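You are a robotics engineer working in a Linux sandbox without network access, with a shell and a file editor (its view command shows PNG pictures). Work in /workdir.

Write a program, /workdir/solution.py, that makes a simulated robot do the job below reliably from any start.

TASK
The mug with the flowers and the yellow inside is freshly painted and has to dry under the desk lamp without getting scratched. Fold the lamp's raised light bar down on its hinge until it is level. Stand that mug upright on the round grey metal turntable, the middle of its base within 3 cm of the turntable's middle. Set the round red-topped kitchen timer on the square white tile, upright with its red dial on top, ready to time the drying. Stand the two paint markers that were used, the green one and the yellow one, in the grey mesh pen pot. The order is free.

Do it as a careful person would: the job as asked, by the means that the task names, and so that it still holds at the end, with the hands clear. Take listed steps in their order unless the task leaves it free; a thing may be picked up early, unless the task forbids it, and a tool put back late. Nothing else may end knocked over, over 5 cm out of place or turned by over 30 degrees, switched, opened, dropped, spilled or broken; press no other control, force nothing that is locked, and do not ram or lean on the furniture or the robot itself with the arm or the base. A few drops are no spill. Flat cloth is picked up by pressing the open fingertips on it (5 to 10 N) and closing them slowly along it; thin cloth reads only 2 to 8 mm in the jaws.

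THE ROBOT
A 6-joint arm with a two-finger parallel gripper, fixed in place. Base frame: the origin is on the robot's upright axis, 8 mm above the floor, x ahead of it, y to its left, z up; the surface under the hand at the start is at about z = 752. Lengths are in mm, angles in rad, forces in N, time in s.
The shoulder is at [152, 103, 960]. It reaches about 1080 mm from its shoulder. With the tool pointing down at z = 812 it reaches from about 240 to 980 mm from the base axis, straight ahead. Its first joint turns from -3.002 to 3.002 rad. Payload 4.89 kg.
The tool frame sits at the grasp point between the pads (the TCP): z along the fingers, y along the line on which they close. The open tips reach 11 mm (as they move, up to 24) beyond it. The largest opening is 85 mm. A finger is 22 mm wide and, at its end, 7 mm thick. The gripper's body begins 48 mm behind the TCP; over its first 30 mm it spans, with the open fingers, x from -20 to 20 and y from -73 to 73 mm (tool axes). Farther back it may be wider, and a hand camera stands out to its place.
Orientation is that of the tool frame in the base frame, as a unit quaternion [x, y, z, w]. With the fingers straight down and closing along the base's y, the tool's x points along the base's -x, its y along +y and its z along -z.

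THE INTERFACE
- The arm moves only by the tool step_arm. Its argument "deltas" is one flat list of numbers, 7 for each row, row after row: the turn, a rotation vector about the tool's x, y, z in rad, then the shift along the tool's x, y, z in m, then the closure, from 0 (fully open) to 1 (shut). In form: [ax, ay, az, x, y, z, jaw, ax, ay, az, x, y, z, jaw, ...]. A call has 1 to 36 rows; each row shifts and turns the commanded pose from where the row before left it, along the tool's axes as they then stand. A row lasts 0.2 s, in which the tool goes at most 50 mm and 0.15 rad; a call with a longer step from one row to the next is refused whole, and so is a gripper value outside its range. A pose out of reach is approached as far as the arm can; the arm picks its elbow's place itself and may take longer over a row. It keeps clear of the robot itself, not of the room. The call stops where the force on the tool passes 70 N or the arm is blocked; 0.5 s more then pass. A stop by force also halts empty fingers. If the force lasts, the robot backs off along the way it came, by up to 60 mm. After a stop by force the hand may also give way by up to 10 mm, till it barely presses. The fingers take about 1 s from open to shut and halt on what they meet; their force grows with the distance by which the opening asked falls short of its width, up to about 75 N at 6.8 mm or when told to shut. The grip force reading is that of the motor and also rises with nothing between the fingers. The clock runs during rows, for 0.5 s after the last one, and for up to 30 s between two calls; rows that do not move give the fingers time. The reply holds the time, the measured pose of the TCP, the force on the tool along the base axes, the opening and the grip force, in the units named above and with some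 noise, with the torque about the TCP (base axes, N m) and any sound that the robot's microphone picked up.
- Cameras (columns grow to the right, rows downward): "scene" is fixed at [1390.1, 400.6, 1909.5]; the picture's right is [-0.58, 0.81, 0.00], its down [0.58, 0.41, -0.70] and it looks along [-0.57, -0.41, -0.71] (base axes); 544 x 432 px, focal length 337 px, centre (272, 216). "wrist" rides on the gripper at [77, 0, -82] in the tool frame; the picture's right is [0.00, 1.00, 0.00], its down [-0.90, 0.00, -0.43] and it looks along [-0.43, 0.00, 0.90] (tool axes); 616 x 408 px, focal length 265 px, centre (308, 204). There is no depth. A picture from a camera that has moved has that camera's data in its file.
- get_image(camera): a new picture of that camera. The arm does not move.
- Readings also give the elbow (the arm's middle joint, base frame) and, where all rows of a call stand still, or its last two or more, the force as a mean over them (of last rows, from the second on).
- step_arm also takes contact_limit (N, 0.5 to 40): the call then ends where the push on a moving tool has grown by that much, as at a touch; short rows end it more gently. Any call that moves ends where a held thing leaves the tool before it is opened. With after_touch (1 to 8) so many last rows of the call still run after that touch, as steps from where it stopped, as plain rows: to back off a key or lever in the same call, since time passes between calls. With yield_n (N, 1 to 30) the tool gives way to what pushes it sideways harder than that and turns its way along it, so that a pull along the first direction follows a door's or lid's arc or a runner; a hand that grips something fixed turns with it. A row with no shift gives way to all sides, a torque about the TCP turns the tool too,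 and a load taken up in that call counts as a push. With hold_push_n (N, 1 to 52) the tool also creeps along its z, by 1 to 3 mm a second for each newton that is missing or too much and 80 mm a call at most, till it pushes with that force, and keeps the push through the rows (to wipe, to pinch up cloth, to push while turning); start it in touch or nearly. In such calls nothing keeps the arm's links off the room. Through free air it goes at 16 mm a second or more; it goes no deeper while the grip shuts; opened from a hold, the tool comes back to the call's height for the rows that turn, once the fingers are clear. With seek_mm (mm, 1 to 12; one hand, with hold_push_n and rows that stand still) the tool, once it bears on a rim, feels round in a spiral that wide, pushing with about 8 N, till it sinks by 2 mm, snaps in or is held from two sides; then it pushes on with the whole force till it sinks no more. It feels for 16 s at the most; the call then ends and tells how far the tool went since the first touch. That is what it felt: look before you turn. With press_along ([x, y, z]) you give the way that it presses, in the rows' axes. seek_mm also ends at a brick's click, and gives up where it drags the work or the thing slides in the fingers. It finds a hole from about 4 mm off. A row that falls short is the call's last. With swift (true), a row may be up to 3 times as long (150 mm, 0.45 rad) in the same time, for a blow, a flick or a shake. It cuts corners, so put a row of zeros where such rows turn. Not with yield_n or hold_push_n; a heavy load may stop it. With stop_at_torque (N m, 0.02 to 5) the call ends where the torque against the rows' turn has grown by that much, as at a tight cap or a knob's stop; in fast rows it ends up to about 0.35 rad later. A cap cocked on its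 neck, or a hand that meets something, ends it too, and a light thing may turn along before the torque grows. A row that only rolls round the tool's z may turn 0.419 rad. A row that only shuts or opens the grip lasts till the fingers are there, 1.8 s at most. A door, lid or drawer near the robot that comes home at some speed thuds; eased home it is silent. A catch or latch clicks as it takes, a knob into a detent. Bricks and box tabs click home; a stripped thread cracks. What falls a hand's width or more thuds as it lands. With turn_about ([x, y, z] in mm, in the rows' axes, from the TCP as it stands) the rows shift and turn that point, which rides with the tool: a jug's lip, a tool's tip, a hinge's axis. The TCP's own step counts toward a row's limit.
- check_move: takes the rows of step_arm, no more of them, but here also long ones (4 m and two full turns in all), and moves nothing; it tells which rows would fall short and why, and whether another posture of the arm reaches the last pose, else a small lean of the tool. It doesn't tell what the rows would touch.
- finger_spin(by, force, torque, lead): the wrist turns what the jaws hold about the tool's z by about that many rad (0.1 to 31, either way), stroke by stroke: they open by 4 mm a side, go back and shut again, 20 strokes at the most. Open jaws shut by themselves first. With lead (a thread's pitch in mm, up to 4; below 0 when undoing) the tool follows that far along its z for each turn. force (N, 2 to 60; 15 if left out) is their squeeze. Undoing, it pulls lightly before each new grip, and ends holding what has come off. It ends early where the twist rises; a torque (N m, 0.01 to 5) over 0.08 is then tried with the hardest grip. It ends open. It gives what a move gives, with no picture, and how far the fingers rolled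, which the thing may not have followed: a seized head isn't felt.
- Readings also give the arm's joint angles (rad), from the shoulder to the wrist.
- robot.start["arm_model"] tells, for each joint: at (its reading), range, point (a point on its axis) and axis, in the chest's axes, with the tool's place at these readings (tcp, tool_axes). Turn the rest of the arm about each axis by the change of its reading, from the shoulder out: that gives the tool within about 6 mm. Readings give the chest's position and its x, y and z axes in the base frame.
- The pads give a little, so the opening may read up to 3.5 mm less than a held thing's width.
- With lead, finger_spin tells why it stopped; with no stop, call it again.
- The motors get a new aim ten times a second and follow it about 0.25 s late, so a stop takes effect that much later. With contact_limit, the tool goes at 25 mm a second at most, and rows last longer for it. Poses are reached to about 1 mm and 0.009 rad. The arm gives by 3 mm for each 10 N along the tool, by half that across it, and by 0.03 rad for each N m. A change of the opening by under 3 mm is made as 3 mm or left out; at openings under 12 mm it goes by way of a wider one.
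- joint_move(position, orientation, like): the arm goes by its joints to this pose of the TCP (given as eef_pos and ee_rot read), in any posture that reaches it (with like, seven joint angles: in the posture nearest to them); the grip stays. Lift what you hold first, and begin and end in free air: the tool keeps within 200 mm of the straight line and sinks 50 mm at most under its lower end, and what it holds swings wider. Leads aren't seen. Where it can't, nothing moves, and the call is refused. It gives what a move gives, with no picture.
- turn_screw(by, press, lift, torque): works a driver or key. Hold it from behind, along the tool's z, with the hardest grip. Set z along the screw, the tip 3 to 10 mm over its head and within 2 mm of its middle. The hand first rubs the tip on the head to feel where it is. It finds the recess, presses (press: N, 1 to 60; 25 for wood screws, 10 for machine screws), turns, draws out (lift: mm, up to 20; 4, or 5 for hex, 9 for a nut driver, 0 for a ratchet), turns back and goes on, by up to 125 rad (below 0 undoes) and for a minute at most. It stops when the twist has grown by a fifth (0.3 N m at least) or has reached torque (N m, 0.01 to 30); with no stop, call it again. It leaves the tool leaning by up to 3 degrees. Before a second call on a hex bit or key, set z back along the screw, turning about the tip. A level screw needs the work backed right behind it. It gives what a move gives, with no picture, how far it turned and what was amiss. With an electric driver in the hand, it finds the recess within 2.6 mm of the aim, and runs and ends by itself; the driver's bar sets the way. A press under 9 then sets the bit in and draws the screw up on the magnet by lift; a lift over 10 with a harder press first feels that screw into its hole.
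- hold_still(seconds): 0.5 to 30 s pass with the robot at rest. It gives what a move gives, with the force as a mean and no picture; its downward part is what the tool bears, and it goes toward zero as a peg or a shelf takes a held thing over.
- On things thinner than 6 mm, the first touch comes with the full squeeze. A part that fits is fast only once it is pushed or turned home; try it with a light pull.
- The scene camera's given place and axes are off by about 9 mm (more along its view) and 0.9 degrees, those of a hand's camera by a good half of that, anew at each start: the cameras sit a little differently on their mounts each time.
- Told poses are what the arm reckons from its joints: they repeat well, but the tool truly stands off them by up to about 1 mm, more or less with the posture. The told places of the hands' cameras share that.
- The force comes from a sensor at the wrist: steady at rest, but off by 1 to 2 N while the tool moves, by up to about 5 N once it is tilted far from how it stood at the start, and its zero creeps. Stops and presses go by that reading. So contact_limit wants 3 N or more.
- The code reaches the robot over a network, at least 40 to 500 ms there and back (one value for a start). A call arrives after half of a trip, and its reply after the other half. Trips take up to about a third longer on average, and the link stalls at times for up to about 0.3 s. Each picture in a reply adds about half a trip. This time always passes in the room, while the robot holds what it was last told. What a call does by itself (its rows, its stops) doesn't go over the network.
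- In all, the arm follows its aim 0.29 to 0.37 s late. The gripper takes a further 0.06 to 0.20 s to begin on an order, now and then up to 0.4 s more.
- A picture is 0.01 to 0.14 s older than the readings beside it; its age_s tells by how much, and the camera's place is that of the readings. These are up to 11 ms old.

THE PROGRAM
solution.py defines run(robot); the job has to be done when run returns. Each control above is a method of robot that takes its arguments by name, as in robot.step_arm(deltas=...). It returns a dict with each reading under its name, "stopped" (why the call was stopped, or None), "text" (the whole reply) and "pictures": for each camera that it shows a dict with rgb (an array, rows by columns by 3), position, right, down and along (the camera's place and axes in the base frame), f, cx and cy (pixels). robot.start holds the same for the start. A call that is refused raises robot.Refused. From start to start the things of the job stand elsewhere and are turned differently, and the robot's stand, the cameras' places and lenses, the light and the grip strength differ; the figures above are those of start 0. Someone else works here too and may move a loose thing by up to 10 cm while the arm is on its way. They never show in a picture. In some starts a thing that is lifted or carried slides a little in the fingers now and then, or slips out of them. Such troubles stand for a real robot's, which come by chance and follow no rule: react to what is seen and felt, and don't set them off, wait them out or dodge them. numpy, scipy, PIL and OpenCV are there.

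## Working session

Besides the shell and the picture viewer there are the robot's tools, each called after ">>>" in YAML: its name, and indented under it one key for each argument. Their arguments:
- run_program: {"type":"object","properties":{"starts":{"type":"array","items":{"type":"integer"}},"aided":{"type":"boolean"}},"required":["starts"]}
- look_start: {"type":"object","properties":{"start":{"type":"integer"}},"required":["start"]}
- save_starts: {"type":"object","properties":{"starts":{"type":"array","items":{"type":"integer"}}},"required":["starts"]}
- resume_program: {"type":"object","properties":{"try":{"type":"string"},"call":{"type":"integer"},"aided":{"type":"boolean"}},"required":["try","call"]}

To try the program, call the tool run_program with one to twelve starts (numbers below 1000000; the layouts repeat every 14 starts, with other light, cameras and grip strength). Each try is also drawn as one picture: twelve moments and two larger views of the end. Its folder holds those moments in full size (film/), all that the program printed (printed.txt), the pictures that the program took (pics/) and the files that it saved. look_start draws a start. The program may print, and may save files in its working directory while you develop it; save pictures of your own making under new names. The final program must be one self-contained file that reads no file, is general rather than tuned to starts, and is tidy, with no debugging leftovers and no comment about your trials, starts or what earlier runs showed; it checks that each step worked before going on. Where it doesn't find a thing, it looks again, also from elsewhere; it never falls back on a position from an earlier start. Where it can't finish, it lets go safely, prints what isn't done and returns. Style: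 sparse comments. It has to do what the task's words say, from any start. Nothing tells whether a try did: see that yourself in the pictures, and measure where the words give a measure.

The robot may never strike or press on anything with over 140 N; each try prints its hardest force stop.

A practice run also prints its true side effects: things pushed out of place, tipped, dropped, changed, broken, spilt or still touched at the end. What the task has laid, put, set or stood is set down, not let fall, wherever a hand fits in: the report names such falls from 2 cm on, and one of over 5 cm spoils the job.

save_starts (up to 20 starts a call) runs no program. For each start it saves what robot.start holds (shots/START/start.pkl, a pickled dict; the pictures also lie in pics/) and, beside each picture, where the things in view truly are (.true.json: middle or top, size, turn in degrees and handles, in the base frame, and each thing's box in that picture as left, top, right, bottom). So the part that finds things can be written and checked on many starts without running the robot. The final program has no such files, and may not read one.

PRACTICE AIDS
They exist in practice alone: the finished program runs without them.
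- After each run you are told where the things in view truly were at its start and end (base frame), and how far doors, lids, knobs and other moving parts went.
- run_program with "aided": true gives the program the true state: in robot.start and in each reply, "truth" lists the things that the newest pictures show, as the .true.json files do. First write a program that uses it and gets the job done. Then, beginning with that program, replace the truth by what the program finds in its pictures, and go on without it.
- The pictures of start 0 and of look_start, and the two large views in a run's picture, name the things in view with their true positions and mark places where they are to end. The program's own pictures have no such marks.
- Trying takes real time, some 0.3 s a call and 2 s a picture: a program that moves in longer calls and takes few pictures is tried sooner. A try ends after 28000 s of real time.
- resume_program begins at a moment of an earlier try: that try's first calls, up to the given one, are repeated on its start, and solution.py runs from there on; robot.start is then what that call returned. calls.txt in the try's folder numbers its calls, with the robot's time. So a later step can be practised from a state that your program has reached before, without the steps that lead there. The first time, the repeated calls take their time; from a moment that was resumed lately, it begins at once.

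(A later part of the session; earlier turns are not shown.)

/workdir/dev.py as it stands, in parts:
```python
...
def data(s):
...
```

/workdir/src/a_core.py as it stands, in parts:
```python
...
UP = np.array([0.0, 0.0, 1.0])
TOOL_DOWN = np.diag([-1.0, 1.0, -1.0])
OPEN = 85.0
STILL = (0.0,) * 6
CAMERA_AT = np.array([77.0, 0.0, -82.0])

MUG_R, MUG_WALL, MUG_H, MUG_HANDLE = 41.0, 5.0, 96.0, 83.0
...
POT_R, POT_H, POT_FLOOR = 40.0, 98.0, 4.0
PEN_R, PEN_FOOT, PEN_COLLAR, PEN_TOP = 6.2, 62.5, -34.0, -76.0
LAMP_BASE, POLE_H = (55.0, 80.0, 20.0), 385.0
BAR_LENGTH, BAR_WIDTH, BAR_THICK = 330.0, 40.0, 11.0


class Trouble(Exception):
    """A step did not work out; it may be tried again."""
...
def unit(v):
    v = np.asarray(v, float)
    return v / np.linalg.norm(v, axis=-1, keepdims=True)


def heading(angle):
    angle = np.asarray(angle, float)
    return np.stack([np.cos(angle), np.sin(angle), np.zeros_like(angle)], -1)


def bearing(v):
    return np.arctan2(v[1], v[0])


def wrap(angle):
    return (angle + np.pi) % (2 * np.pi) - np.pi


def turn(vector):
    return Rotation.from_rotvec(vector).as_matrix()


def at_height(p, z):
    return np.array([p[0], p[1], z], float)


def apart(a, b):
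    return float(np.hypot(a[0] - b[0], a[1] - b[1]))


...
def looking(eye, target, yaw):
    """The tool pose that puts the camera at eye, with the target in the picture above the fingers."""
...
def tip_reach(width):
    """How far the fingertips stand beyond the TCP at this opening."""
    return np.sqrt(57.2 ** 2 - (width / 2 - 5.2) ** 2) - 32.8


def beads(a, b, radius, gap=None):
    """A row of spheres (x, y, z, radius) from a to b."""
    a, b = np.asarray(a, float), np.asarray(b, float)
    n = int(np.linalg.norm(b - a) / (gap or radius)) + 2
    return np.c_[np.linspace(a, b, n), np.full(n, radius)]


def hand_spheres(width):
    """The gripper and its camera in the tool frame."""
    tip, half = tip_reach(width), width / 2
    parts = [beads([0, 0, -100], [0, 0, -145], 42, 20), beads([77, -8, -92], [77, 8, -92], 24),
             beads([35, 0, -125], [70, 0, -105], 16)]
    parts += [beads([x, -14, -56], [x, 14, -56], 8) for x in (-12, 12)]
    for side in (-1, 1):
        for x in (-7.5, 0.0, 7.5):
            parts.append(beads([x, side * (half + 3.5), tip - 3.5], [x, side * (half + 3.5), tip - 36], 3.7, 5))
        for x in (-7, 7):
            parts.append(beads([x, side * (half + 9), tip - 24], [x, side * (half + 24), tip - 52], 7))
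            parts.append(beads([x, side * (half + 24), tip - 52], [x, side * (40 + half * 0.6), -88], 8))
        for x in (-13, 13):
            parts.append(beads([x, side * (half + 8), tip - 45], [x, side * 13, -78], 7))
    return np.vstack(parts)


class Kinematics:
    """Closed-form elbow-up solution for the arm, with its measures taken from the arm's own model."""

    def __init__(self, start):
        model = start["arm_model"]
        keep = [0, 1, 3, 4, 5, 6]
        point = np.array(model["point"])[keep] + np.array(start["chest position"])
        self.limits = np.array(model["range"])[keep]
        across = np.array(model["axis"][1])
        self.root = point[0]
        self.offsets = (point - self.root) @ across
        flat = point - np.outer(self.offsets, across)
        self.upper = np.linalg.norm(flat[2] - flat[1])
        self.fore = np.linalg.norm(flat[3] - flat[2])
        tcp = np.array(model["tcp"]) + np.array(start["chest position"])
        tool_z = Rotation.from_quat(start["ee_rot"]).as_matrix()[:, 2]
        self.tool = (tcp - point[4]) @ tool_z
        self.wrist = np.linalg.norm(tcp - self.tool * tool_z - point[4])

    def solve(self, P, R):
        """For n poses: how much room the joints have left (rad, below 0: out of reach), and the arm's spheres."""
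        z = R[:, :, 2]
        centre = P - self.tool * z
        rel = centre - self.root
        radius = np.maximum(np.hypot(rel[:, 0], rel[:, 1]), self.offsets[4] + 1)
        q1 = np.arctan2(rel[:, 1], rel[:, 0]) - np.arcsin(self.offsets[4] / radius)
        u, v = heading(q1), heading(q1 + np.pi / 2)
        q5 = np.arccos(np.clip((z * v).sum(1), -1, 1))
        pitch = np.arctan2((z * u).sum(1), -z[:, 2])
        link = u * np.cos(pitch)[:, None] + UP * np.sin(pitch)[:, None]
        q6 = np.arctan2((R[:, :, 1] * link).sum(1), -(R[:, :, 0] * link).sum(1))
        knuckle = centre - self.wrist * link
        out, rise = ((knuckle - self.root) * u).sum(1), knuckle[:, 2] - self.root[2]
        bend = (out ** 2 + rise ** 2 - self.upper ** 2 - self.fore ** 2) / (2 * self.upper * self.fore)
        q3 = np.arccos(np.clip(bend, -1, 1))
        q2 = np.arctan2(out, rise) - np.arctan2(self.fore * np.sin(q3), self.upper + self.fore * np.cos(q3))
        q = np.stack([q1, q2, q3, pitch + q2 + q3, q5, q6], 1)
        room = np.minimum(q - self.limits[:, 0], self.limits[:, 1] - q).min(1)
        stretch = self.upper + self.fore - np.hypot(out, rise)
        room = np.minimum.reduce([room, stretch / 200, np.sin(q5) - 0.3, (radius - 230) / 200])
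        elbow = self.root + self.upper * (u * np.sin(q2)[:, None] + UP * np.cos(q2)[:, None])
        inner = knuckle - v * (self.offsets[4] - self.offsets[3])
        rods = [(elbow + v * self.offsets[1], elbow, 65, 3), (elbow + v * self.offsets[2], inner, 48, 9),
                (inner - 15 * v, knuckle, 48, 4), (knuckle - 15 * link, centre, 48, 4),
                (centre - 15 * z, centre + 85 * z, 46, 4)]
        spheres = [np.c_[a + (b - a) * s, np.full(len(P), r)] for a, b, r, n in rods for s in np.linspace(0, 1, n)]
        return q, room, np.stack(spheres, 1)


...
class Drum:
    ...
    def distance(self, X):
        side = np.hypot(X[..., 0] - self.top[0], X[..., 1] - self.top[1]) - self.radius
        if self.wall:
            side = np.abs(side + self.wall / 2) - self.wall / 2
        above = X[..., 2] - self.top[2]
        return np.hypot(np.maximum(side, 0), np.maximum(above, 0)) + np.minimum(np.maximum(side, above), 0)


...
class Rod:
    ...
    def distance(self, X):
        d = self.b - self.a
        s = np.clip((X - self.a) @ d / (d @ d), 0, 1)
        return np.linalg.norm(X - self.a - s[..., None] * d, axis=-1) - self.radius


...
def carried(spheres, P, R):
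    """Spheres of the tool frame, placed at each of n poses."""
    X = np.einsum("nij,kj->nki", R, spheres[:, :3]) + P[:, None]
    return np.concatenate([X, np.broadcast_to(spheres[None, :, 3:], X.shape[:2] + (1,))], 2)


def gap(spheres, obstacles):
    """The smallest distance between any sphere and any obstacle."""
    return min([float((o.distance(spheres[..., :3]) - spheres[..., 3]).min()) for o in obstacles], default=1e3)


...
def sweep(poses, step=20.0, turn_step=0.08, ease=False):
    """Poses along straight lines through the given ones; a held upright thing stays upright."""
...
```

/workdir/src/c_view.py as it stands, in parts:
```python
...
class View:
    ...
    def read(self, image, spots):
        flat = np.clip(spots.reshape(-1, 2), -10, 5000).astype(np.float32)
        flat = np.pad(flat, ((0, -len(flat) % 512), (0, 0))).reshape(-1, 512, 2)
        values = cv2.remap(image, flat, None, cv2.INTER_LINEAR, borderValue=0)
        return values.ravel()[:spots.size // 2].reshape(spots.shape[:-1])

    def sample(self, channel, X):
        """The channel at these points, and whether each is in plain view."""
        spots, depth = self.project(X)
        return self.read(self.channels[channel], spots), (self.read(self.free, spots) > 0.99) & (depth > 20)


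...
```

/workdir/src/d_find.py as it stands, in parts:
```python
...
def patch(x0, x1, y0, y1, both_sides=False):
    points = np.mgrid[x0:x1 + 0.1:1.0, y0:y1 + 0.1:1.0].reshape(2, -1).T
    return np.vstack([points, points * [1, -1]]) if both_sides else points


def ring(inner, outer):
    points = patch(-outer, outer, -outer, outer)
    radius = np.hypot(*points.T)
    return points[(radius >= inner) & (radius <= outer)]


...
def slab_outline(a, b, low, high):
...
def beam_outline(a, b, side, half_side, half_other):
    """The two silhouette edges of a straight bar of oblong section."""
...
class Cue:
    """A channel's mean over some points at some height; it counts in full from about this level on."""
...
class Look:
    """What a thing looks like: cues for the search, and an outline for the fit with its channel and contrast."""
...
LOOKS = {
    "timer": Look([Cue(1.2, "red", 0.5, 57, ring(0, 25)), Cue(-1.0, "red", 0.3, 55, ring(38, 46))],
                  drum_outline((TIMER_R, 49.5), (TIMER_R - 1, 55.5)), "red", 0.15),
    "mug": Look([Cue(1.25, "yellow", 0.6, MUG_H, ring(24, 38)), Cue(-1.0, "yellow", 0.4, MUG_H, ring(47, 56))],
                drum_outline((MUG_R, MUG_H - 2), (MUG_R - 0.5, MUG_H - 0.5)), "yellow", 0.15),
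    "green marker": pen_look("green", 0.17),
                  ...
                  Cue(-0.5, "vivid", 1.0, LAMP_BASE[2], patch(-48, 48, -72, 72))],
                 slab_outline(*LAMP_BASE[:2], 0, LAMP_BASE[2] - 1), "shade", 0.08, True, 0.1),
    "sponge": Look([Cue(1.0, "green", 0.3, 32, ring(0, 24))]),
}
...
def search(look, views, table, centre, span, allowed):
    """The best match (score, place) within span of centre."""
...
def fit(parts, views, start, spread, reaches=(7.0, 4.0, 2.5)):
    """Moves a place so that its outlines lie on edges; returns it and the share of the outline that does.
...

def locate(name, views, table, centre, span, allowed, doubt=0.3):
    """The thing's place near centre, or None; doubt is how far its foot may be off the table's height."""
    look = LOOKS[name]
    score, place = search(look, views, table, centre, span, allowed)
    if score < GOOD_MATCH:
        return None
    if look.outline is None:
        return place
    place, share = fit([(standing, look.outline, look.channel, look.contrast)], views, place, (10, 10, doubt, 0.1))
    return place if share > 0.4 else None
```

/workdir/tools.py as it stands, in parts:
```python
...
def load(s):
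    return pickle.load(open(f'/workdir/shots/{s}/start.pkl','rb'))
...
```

View /workdir/tmp/a.png

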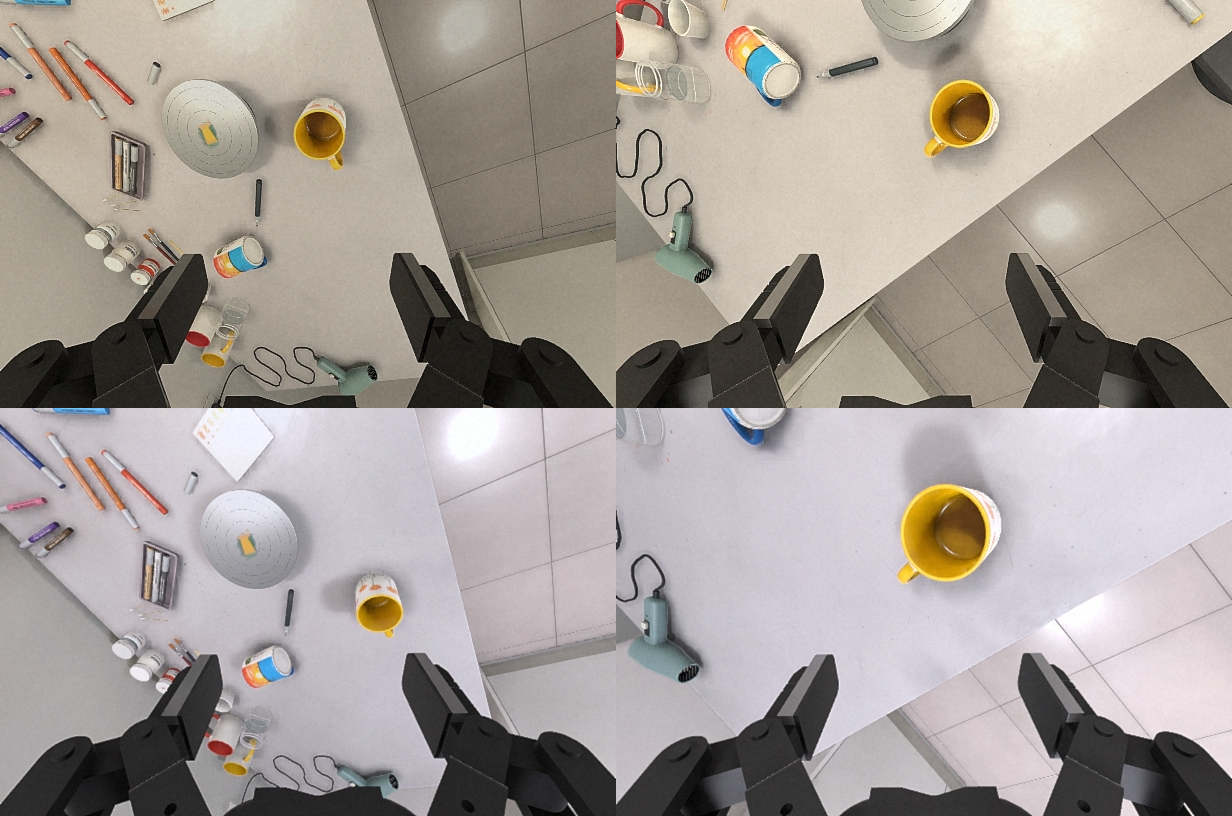

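```bash
cd /workdir; python3 - <<'E'
s=open('src/a_core.py').read()
s=s.replace("""LAMP_BASE, POLE_H = (55.0, 80.0, 20.0), 385.0
BAR_LENGTH, BAR_WIDTH, BAR_THICK = 330.0, 40.0, 11.0
""","""LAMP_BASE, POLE_H, BAR_LENGTH = (54.0, 79.0, 15.0), 385.0, 330.0
SPONGE = (45.0, 32.0, 33.0)
MARKERS = ("green marker", "yellow marker")
""")
s=s.replace("OPEN = 85.0\n","OPEN = 85.0\nTABLE_GUESS = 758.0\n")
a=s.index('def hand_spheres'); b=s.index('class Kinematics')
s=s[:a]+'''def drum_spheres(radius, height):
    """Spheres that fill an upright drum standing at the origin."""
    wall = heading(np.linspace(0, 2 * np.pi, 20, endpoint=False)) * (radius - 8)
    core = beads(UP * 0.8 * radius, UP * (height - 0.8 * radius), 0.8 * radius)
    return np.vstack([core, *(beads(p + UP * 8, p + UP * (height - 8), 10) for p in wall)])


def hand_spheres(width):
    """The gripper and its camera in the tool frame."""
    tip, half = tip_reach(width), width / 2
    crank = 0.59 - np.arcsin((half - 5.2) / 57.2)
    parts = [beads([0, 0, -100], [0, 0, -145], 42, 20), beads([77, -8, -92], [77, 8, -92], 24),
             beads([35, 0, -125], [70, 0, -105], 16)]
    parts += [beads([x, -14, -56], [x, 14, -56], 8) for x in (-12, 12)]
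    for side in (-1, 1):
        for x in (-7.5, 0.0, 7.5):
            parts.append(beads([x, side * (half + 3.5), tip - 3.5], [x, side * (half + 3.5), tip - 36], 3.7, 5))
        for x in (-7, 7):
            joint = [x, side * (half + 25), tip - 51]
            parts.append(beads([x, side * (half + 9), tip - 24], joint, 7))
            parts.append(beads(joint, [x, side * (30.6 + 31.7 * np.cos(crank)), 31.7 * np.sin(crank) - 83.5], 8))
        for x in (-13, 13):
            parts.append(beads([x, side * (half + 8), tip - 45], [x, side * 13, -78], 7))
    return np.vstack(parts)


'''+s[b:]
s=s.replace('''def gap(spheres, obstacles):
    """The smallest distance between any sphere and any obstacle."""
    return min([float((o.distance(spheres[..., :3]) - spheres[..., 3]).min()) for o in obstacles], default=1e3)
''','''def gaps(spheres, obstacles):
    """For each obstacle, its distance from the nearest sphere."""
    return np.array([(o.distance(spheres[..., :3]) - spheres[..., 3]).min() for o in obstacles])


def moved(pose, by):
    return pose[0] + by, pose[1]
''')
s=s.replace('"""For n poses: how much room','"""For n poses: the joint angles, how much room').replace("how much room the joints have left (rad, below 0: out of reach), and the arm's spheres","the room left in them (below 0: out of reach) and the arm's spheres")
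open('src/a_core.py','w').write(s)
E
cat > src/b_arm.py <<'E'


# ---------------------------------------------------------------- motion

@dataclass
class Move:
    """A way to take or leave a thing: a last look from ready, then from above to pose, and off to leave."""
    cost: float
    width: float
    ready: tuple
    above: tuple
    pose: tuple
    leave: tuple


class Arm:
    """Moves the tool along planned lines and keeps the newest readings."""

    def __init__(self, robot):
        self.robot = robot
        self.kin = Kinematics(robot.start)
        self.reading = robot.start
        self.asked = OPEN
        self.load = np.zeros((0, 4))
        self.aim = self.pose

    @property
    def pose(self):
        return np.array(self.reading["eef_pos"], float), Rotation.from_quat(self.reading["ee_rot"]).as_matrix()

    @property
    def width(self):
        return float(self.reading["grip_width"])

    def hand(self, width=None):
        return np.vstack([hand_spheres(self.width if width is None else width), self.load])

    def clearances(self, poses, obstacles, hand, slack=0.06):
        """The least distance to each obstacle along the poses; far below zero where they are out of reach."""
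        P, R = sweep(poses, 12.0)
        q, room, links = self.kin.solve(P, R)
        if room.min() < slack or (len(q) > 1 and np.abs(np.diff(q, axis=0)).max() > 0.6):
            return np.full(len(obstacles), -1e3)
        return np.minimum(gaps(links, obstacles) - 15, gaps(carried(hand, P, R), obstacles))

    def send(self, rows, **options):
        deltas = [float(x) for row in rows for x in (*row, 1 - self.asked / OPEN)]
        try:
            self.reading = self.robot.step_arm(deltas=deltas, **options)
        except self.robot.Refused as refusal:
            raise Trouble(f"a move was refused ({refusal})") from refusal
        if self.reading["stopped"]:
            self.aim = self.pose
        return self.reading["stopped"]

    def follow(self, poses, speed=200.0, trust=0.5, **options):
        """Goes through the poses; returns why it was stopped, if it was.

        Rows count from the commanded pose, which is tracked in self.aim; trust is how far the
        measured pose may correct it afterwards (0 while something holds the tool off its aim).
        """
        P, R = sweep([self.aim, *poses], speed * 0.2, min(0.14, speed * 0.001), ease=speed > 50)
        rows = [(*Rotation.from_matrix(R[i].T @ R[i + 1]).as_rotvec(), *(R[i].T @ (P[i + 1] - P[i]) / 1000))
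                for i in range(len(P) - 1)]
        rows += [STILL] * (not options or not rows)
        for first in range(0, len(rows), 36):
            stopped = self.send(rows[first:first + 36], **options)
            if stopped:
                return stopped
        p, Q = self.pose
        off = Rotation.from_matrix(R[-1].T @ Q).as_rotvec()
        self.aim = P[-1] + trust * (p - P[-1]), R[-1] @ turn(trust * off)
        return None

    def go(self, *poses, speed=200.0):
        for _ in range(3):
            stopped = self.follow(poses, speed)
            if stopped:
                raise Trouble(f"the arm was stopped ({stopped})")
            if np.linalg.norm(self.pose[0] - poses[-1][0]) < 3:
                return
            poses, speed = poses[-1:], 50.0
        if np.linalg.norm(self.pose[0] - poses[-1][0]) > 8:
            raise Trouble("the arm fell short of its aim")

    def shift(self, by, speed=100.0):
        self.go(moved(self.aim, by), speed=speed)

    def feel(self, pose, force, speed):
        """Moves slowly toward the pose; tells whether it touched something."""
        stopped = self.follow([pose], speed, contact_limit=force)
        if stopped and "left the tool" in stopped:
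            raise Trouble("the thing slipped out of the fingers")
        return bool(stopped)

    def lower(self, pose, force, beyond=10.0, careful=8.0):
        """Feels its way down to the pose and beyond; returns how far above it the touch came, or None."""
        slow, touch = moved(pose, UP * careful), np.inf
        for _ in range(4):
            touched = self.aim[0][2] > slow[0][2] + 4 and self.feel(slow, force, 25.0)
            if not touched and not self.feel(moved(pose, -UP * beyond), force, 10.0):
                return None
            before, touch = touch, self.pose[0][2] - pose[0][2]
            if touch < 4 or before - touch < 1.5:  # an early touch counts once it repeats
                break
        return touch

    def grip(self, width):
        self.asked = float(np.clip(width, 0, OPEN))
        self.send([STILL] * 2)

    def route(self, goal, obstacles, margin=30.0):
        """The lowest way to the goal that keeps clear of everything."""
        here, hand = self.pose, self.hand()
        ends = np.minimum(*(self.clearances([pose], obstacles, hand, 0.01) for pose in (here, goal)))
        ways = [[goal]]
        for rise, pull in itertools.product(range(0, 330, 30), (0.0, 0.3, 0.7)):
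            top = max(here[0][2], goal[0][2]) + rise
            hub = np.array([520.0, 80.0, top])
            above = [at_height(pose[0], top) for pose in (here, goal)]
            above = [p + pull * (hub - p) for p in above]
            ways.append([(above[0], here[1]), (above[1], goal[1]), goal])
        best, least_lack = None, np.inf
        for way in ways:
            room = self.clearances([here, *way], obstacles, hand, 0.01)
            lack = (np.minimum(margin, ends - 1) - room).max()
            if room.min() > -100 and (room >= np.minimum(8, ends - 2)).all() and lack < least_lack:
                best, least_lack = way, lack
                if lack <= 0:
                    break
        if best is None:
            raise Trouble("there is no free way")
        return best

    def travel(self, goal, obstacles):
        self.go(*self.route(goal, obstacles), speed=150.0 if len(self.load) else 230.0)

    def choose(self, moves, obstacles, enough):
        """The move that best trades clearance, up to enough, against its cost."""
        best, merit = None, -np.inf
        for move in sorted(moves, key=lambda move: move.cost):
            if enough - move.cost <= merit:
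                break
            room = min(self.clearances([move.ready, move.above, move.pose], obstacles, self.hand(move.width)).min(),
                       self.clearances([move.pose, move.leave], obstacles, hand_spheres(move.width)).min(), enough)
            if room > 1.5 and room - move.cost > merit:
                best, merit = move, room - move.cost
        if best is None:
            raise Trouble("there is no room for the hand")
        return best

    def viewpoint(self, target, distance, obstacles, side=None):
        """A free pose from which the camera sees the target, as nearly from above (or from that side) as may be."""
        ahead, hand = bearing(target), self.hand()
        options = []
        for slant, way, yaw in itertools.product(np.arange(0.1, 1.1, 0.15), *[(0.0, 0.6, -0.6, 1.2, -1.2)] * 2):
            ray = heading(ahead + way) * np.sin(slant) - UP * np.cos(slant)
            cost = slant + 0.05 * abs(way) + 0.1 * abs(yaw)
            if side is not None:
                cost = abs(slant - 0.55) + abs(way - side) + 0.1 * abs(yaw - way)
            options.append((cost, ray, ahead + yaw))
        for _, ray, yaw in sorted(options, key=lambda option: option[0]):
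            eye = target - ray * distance
            pose = looking(eye, target, yaw)
            sight = beads(eye, target - ray * 130, 12)
            if self.clearances([pose], obstacles, hand).min() > 30 and gaps(sight, obstacles).min() > 0:
                return pose
        raise Trouble("there is no place to look from")
E
python3 - <<'E'
import pickle,numpy as np
s=open('/workdir/src/d_find.py').read()
s=s.replace('''                 slab_outline(*LAMP_BASE[:2], 0, LAMP_BASE[2] - 1), "shade", 0.08, True, 0.1),
    "sponge": Look([Cue(1.0, "green", 0.3, 32, ring(0, 24))]),''','''                 slab_outline(*LAMP_BASE[:2], 3.6, LAMP_BASE[2] - 0.5), "shade", 0.08, True, 0.1),
    "sponge": Look([Cue(1.1, "green", 0.25, SPONGE[2], patch(-40, 40, -27, 27))],
                   slab_outline(*SPONGE[:2], SPONGE[2] - 6, SPONGE[2]), "green", 0.08, True),''')
a=s.index('def locate')
s=s[:a]+'''def colour_along(views, channel, X, level):
    """How strongly each view shows the channel on each line of points (the last but one axis of X)."""
    shares = []
    for view in views:
        values, seen = view.sample(channel, X)
        shares.append((np.tanh(values / level) * seen).sum(-1) / np.maximum(seen.sum(-1), X.shape[-2] / 2))
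    return np.array(shares)


def flowers(place, views):
    """How much paint the wall of a mug at this place shows."""
    paint = [0.0]
    for view in views:
        if apart(view.eye, place) > 0.3 * (view.eye[2] - place[2]) + MUG_R:
            out = heading(bearing(view.eye - place[:3]) + np.linspace(-0.9, 0.9, 15))
            wall = place[:3] + out[:, None] * MUG_R + np.outer(np.linspace(25, 65, 9), UP)
            paint.append(colour_along([view], "vivid", wall.reshape(-1, 3), 0.5)[0])
    return max(paint)


def handle_bearing(place, views):
    """The way that the mug's yellow handle points; where no view shows it, it is behind the mug."""
    angles = np.linspace(-np.pi, np.pi, 72, endpoint=False)
    X = place[:3] + heading(angles)[:, None] * np.linspace(52, 70, 6)[:, None] + UP * (MUG_H - 14)
    yellow = colour_along(views, "yellow", X, 0.5)
    narrow = (yellow - np.maximum(np.roll(yellow, 3, 1), np.roll(yellow, -3, 1))).clip(0).max(0)
    return angles[narrow.argmax()] if narrow.max() > 0.25 else bearing(place[:3] - views[-1].eye)


def marker_in_pot(name, pot, views):
    """The marker as a rod that stands in the pot, or None; it takes views from two sides."""
    grid = np.mgrid[-32:33:4.0, -32:33:4.0, 0:1].reshape(3, -1).T
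    grid = grid[np.linalg.norm(grid, axis=1) <= POT_R - PEN_R - 1] + pot[:3]
    feet = np.repeat(grid, len(grid), 0) + UP * POT_FLOOR
    ways = unit(np.tile(grid, (len(grid), 1)) + UP * POT_H - feet)
    look, length, barrel = LOOKS[name], PEN_FOOT - PEN_TOP, np.linspace(8, PEN_FOOT - PEN_COLLAR - 3, 12)
    shares = [colour_along(views, look.channel, feet[:, None] + ways[:, None] * along[:, None], look.cues[0].level)
              for along in (barrel, length - barrel)]
    score = np.maximum(*(np.sqrt(share.min(0) * share.max(0)) for share in shares))
    best = score.argmax()
    debug(name, "in pot", score[best], feet[best] - pot[:3], ways[best])
    return Rod(feet[best], feet[best] + ways[best] * length, PEN_R + 2) if score[best] > 0.35 else None


def bar_frame(lamp):
    """The hinge and the bar's axes, for a lamp's place with the bar's angle as its fifth number."""
    return lamp[:3] + UP * POLE_H, turn(UP * lamp[3]) @ turn([0, -lamp[4], 0])


BAR_PART = (bar_frame, beam_outline([40, 0, 0.7], [300, 0, 0.7], [0, 1, 0], 14.5, 4.7), "shade", 0.06)
LAMP_PARTS = [(standing, LOOKS["lamp"].outline, "shade", 0.08), BAR_PART,
              (standing, beam_outline([0, 0, 70], [0, 0, 340], [1, 0, 0], 7.4, 11.9), "shade", 0.03)]


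def fit_lamp(place, views):
    """The lamp's place with the bar's angle, or None."""
    angles = np.radians(np.arange(-10.0, 90.0, 1.0))
    ways = np.outer(np.cos(angles), heading(place[3])) + np.outer(np.sin(angles), UP)
    X = place[:3] + UP * POLE_H + ways[:, None] * np.linspace(60, 300, 25)[:, None]
    dark = colour_along(views, "dark", X, 1.0).sum(0)
    ridge = ndimage.gaussian_filter1d(dark - ndimage.grey_opening(dark, 21), 1.0)
    lamp, _ = fit(LAMP_PARTS, views, np.r_[place[:4], angles[ridge.argmax()]], (10, 10, 0.3, 0.03, 0.1), (12, 7, 4, 2.5))
    _, share = fit([BAR_PART], views, lamp, (0.01, 0.01, 0.01, 1e-5, 1e-5), (2.5,))
    return lamp if share > 0.5 else None
'''
open('/workdir/src/d_find.py','w').write(s)
print(np.array(pickle.load(open('/workdir/shots/0/start.pkl','rb'))['arm_model']['range']))
E
cat > src/w_debug.py <<'E'


def debug(*items):
    print(*(np.round(x, 2) if isinstance(x, (float, np.ndarray, np.floating)) else x for x in items))
E
cat > t7.py <<'E'
from dev import *
np.set_printoptions(precision=2,suppress=True,linewidth=200)
allowed=lambda X,Y:(np.hypot(X,Y)<1200)&(X>200)
for s in range(1,15):
    V,t=data(s); tl=np.r_[t['lamp'],np.radians(60)]
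    e=lambda q: None if q is None else np.r_[(q-tl)[:3]@turn(UP*tl[3]),np.degrees(wrap(q[3:]-tl[3:]))]
    sc,p=search(LOOKS['lamp'],V[:8],t['table'],(700,-300),300,allowed)
    q=fit_lamp(p,V[:8]); q2=fit_lamp(p,[V[3],V[15],V[17]])
    L=LOOKS['sponge']; s2,ps=search(L,V[:8],t['table'],(600,-100),300,allowed); ps,sh=fit([(standing,L.outline,L.channel,L.contrast)],V[:8],ps,(10,10,10,.1))
    print(s,round(sc,2),e(q),e(q2),'sponge',round(s2,2),round(sh,2),round(ps[2]-t['table'],1),'fl',round(flowers(t['mug'],V[:8]),2),'handle',np.round(np.degrees([wrap(handle_bearing(t['mug'],v)-t['mug'][3]) for v in (V[:8],[V[8]])])))
E
OMP_NUM_THREADS=1 timeout 560 python3 t7.py
```

```text
[[-2.96706  2.96706]
 [-1.65806  1.95477]
 [ 0.       0.     ]
 [ 0.03491  2.86234]
 [-1.15192  4.76475]
 [-2.96706  2.96706]
 [-3.05433  3.05433]]
1 1.04 None [-1.15 -0.46  0.02 -0.39 -0.34] sponge 0.99 0.99 -1.2 fl 0.25 handle [4. 4.]
2 1.04 None [ 0.31  0.15 -1.32 -0.12 -0.12] sponge 0.96 1.0 -2.2 fl 0.21 handle [4. 4.]
3 1.04 None [-0.01  0.   -0.04 -0.08 -0.12] sponge 1.0 1.0 -1.5 fl 0.24 handle [0. 0.]
4 1.04 None [ 0.04  0.71 -0.06 -0.18 -0.13] sponge 1.01 0.95 -1.5 fl 0.28 handle [0. 0.]
5 1.05 None [-0.54  1.13 -0.76 -0.36 -0.11] sponge 0.98 1.0 -2.2 fl 0.24 handle [3. 3.]
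6 1.06 None [-0.69 -0.48  0.01 -0.26 -0.05] sponge 0.98 1.0 -0.3 fl 0.21 handle [0. 0.]
7 1.04 None [ 0.53  1.34  0.03 -0.44 -0.15] sponge 1.0 0.99 -0.5 fl 0.25 handle [-2. -2.]
8 1.04 None [-0.32 -0.23 -0.26 -0.19 -0.02] sponge 0.96 0.99 -2.5 fl 0.21 handle [-3.  2.]
9 1.04 None [-0.3  -0.85 -0.02 -0.4   0.11] sponge 0.99 0.98 -0.0 fl 0.23 handle [-1. -1.]
10 1.03 None [-0.94 -0.88  0.02 -0.15 -0.11] sponge 1.02 1.0 -0.5 fl 0.21 handle [-1. -1.]
11 1.04 None [ 0.22  0.35 -0.09 -0.29 -0.13] sponge 0.99 1.0 -1.5 fl 0.25 handle [6. 1.]
12 1.02 None [-1.24  0.38  0.01 -0.67 -0.17] sponge 0.97 0.99 -3.0 fl 0.22 handle [2. 2.]
13 1.04 None [-2.99 -0.58 -0.14 -0.63 -0.2 ] sponge 0.93 1.0 -1.5 fl 0.24 handle [0. 0.]
14 1.04 None [-0.25 -1.07  0.02 -0.32 -0.18] sponge 0.97 1.0 -2.0 fl 0.22 handle [6. 1.]
```

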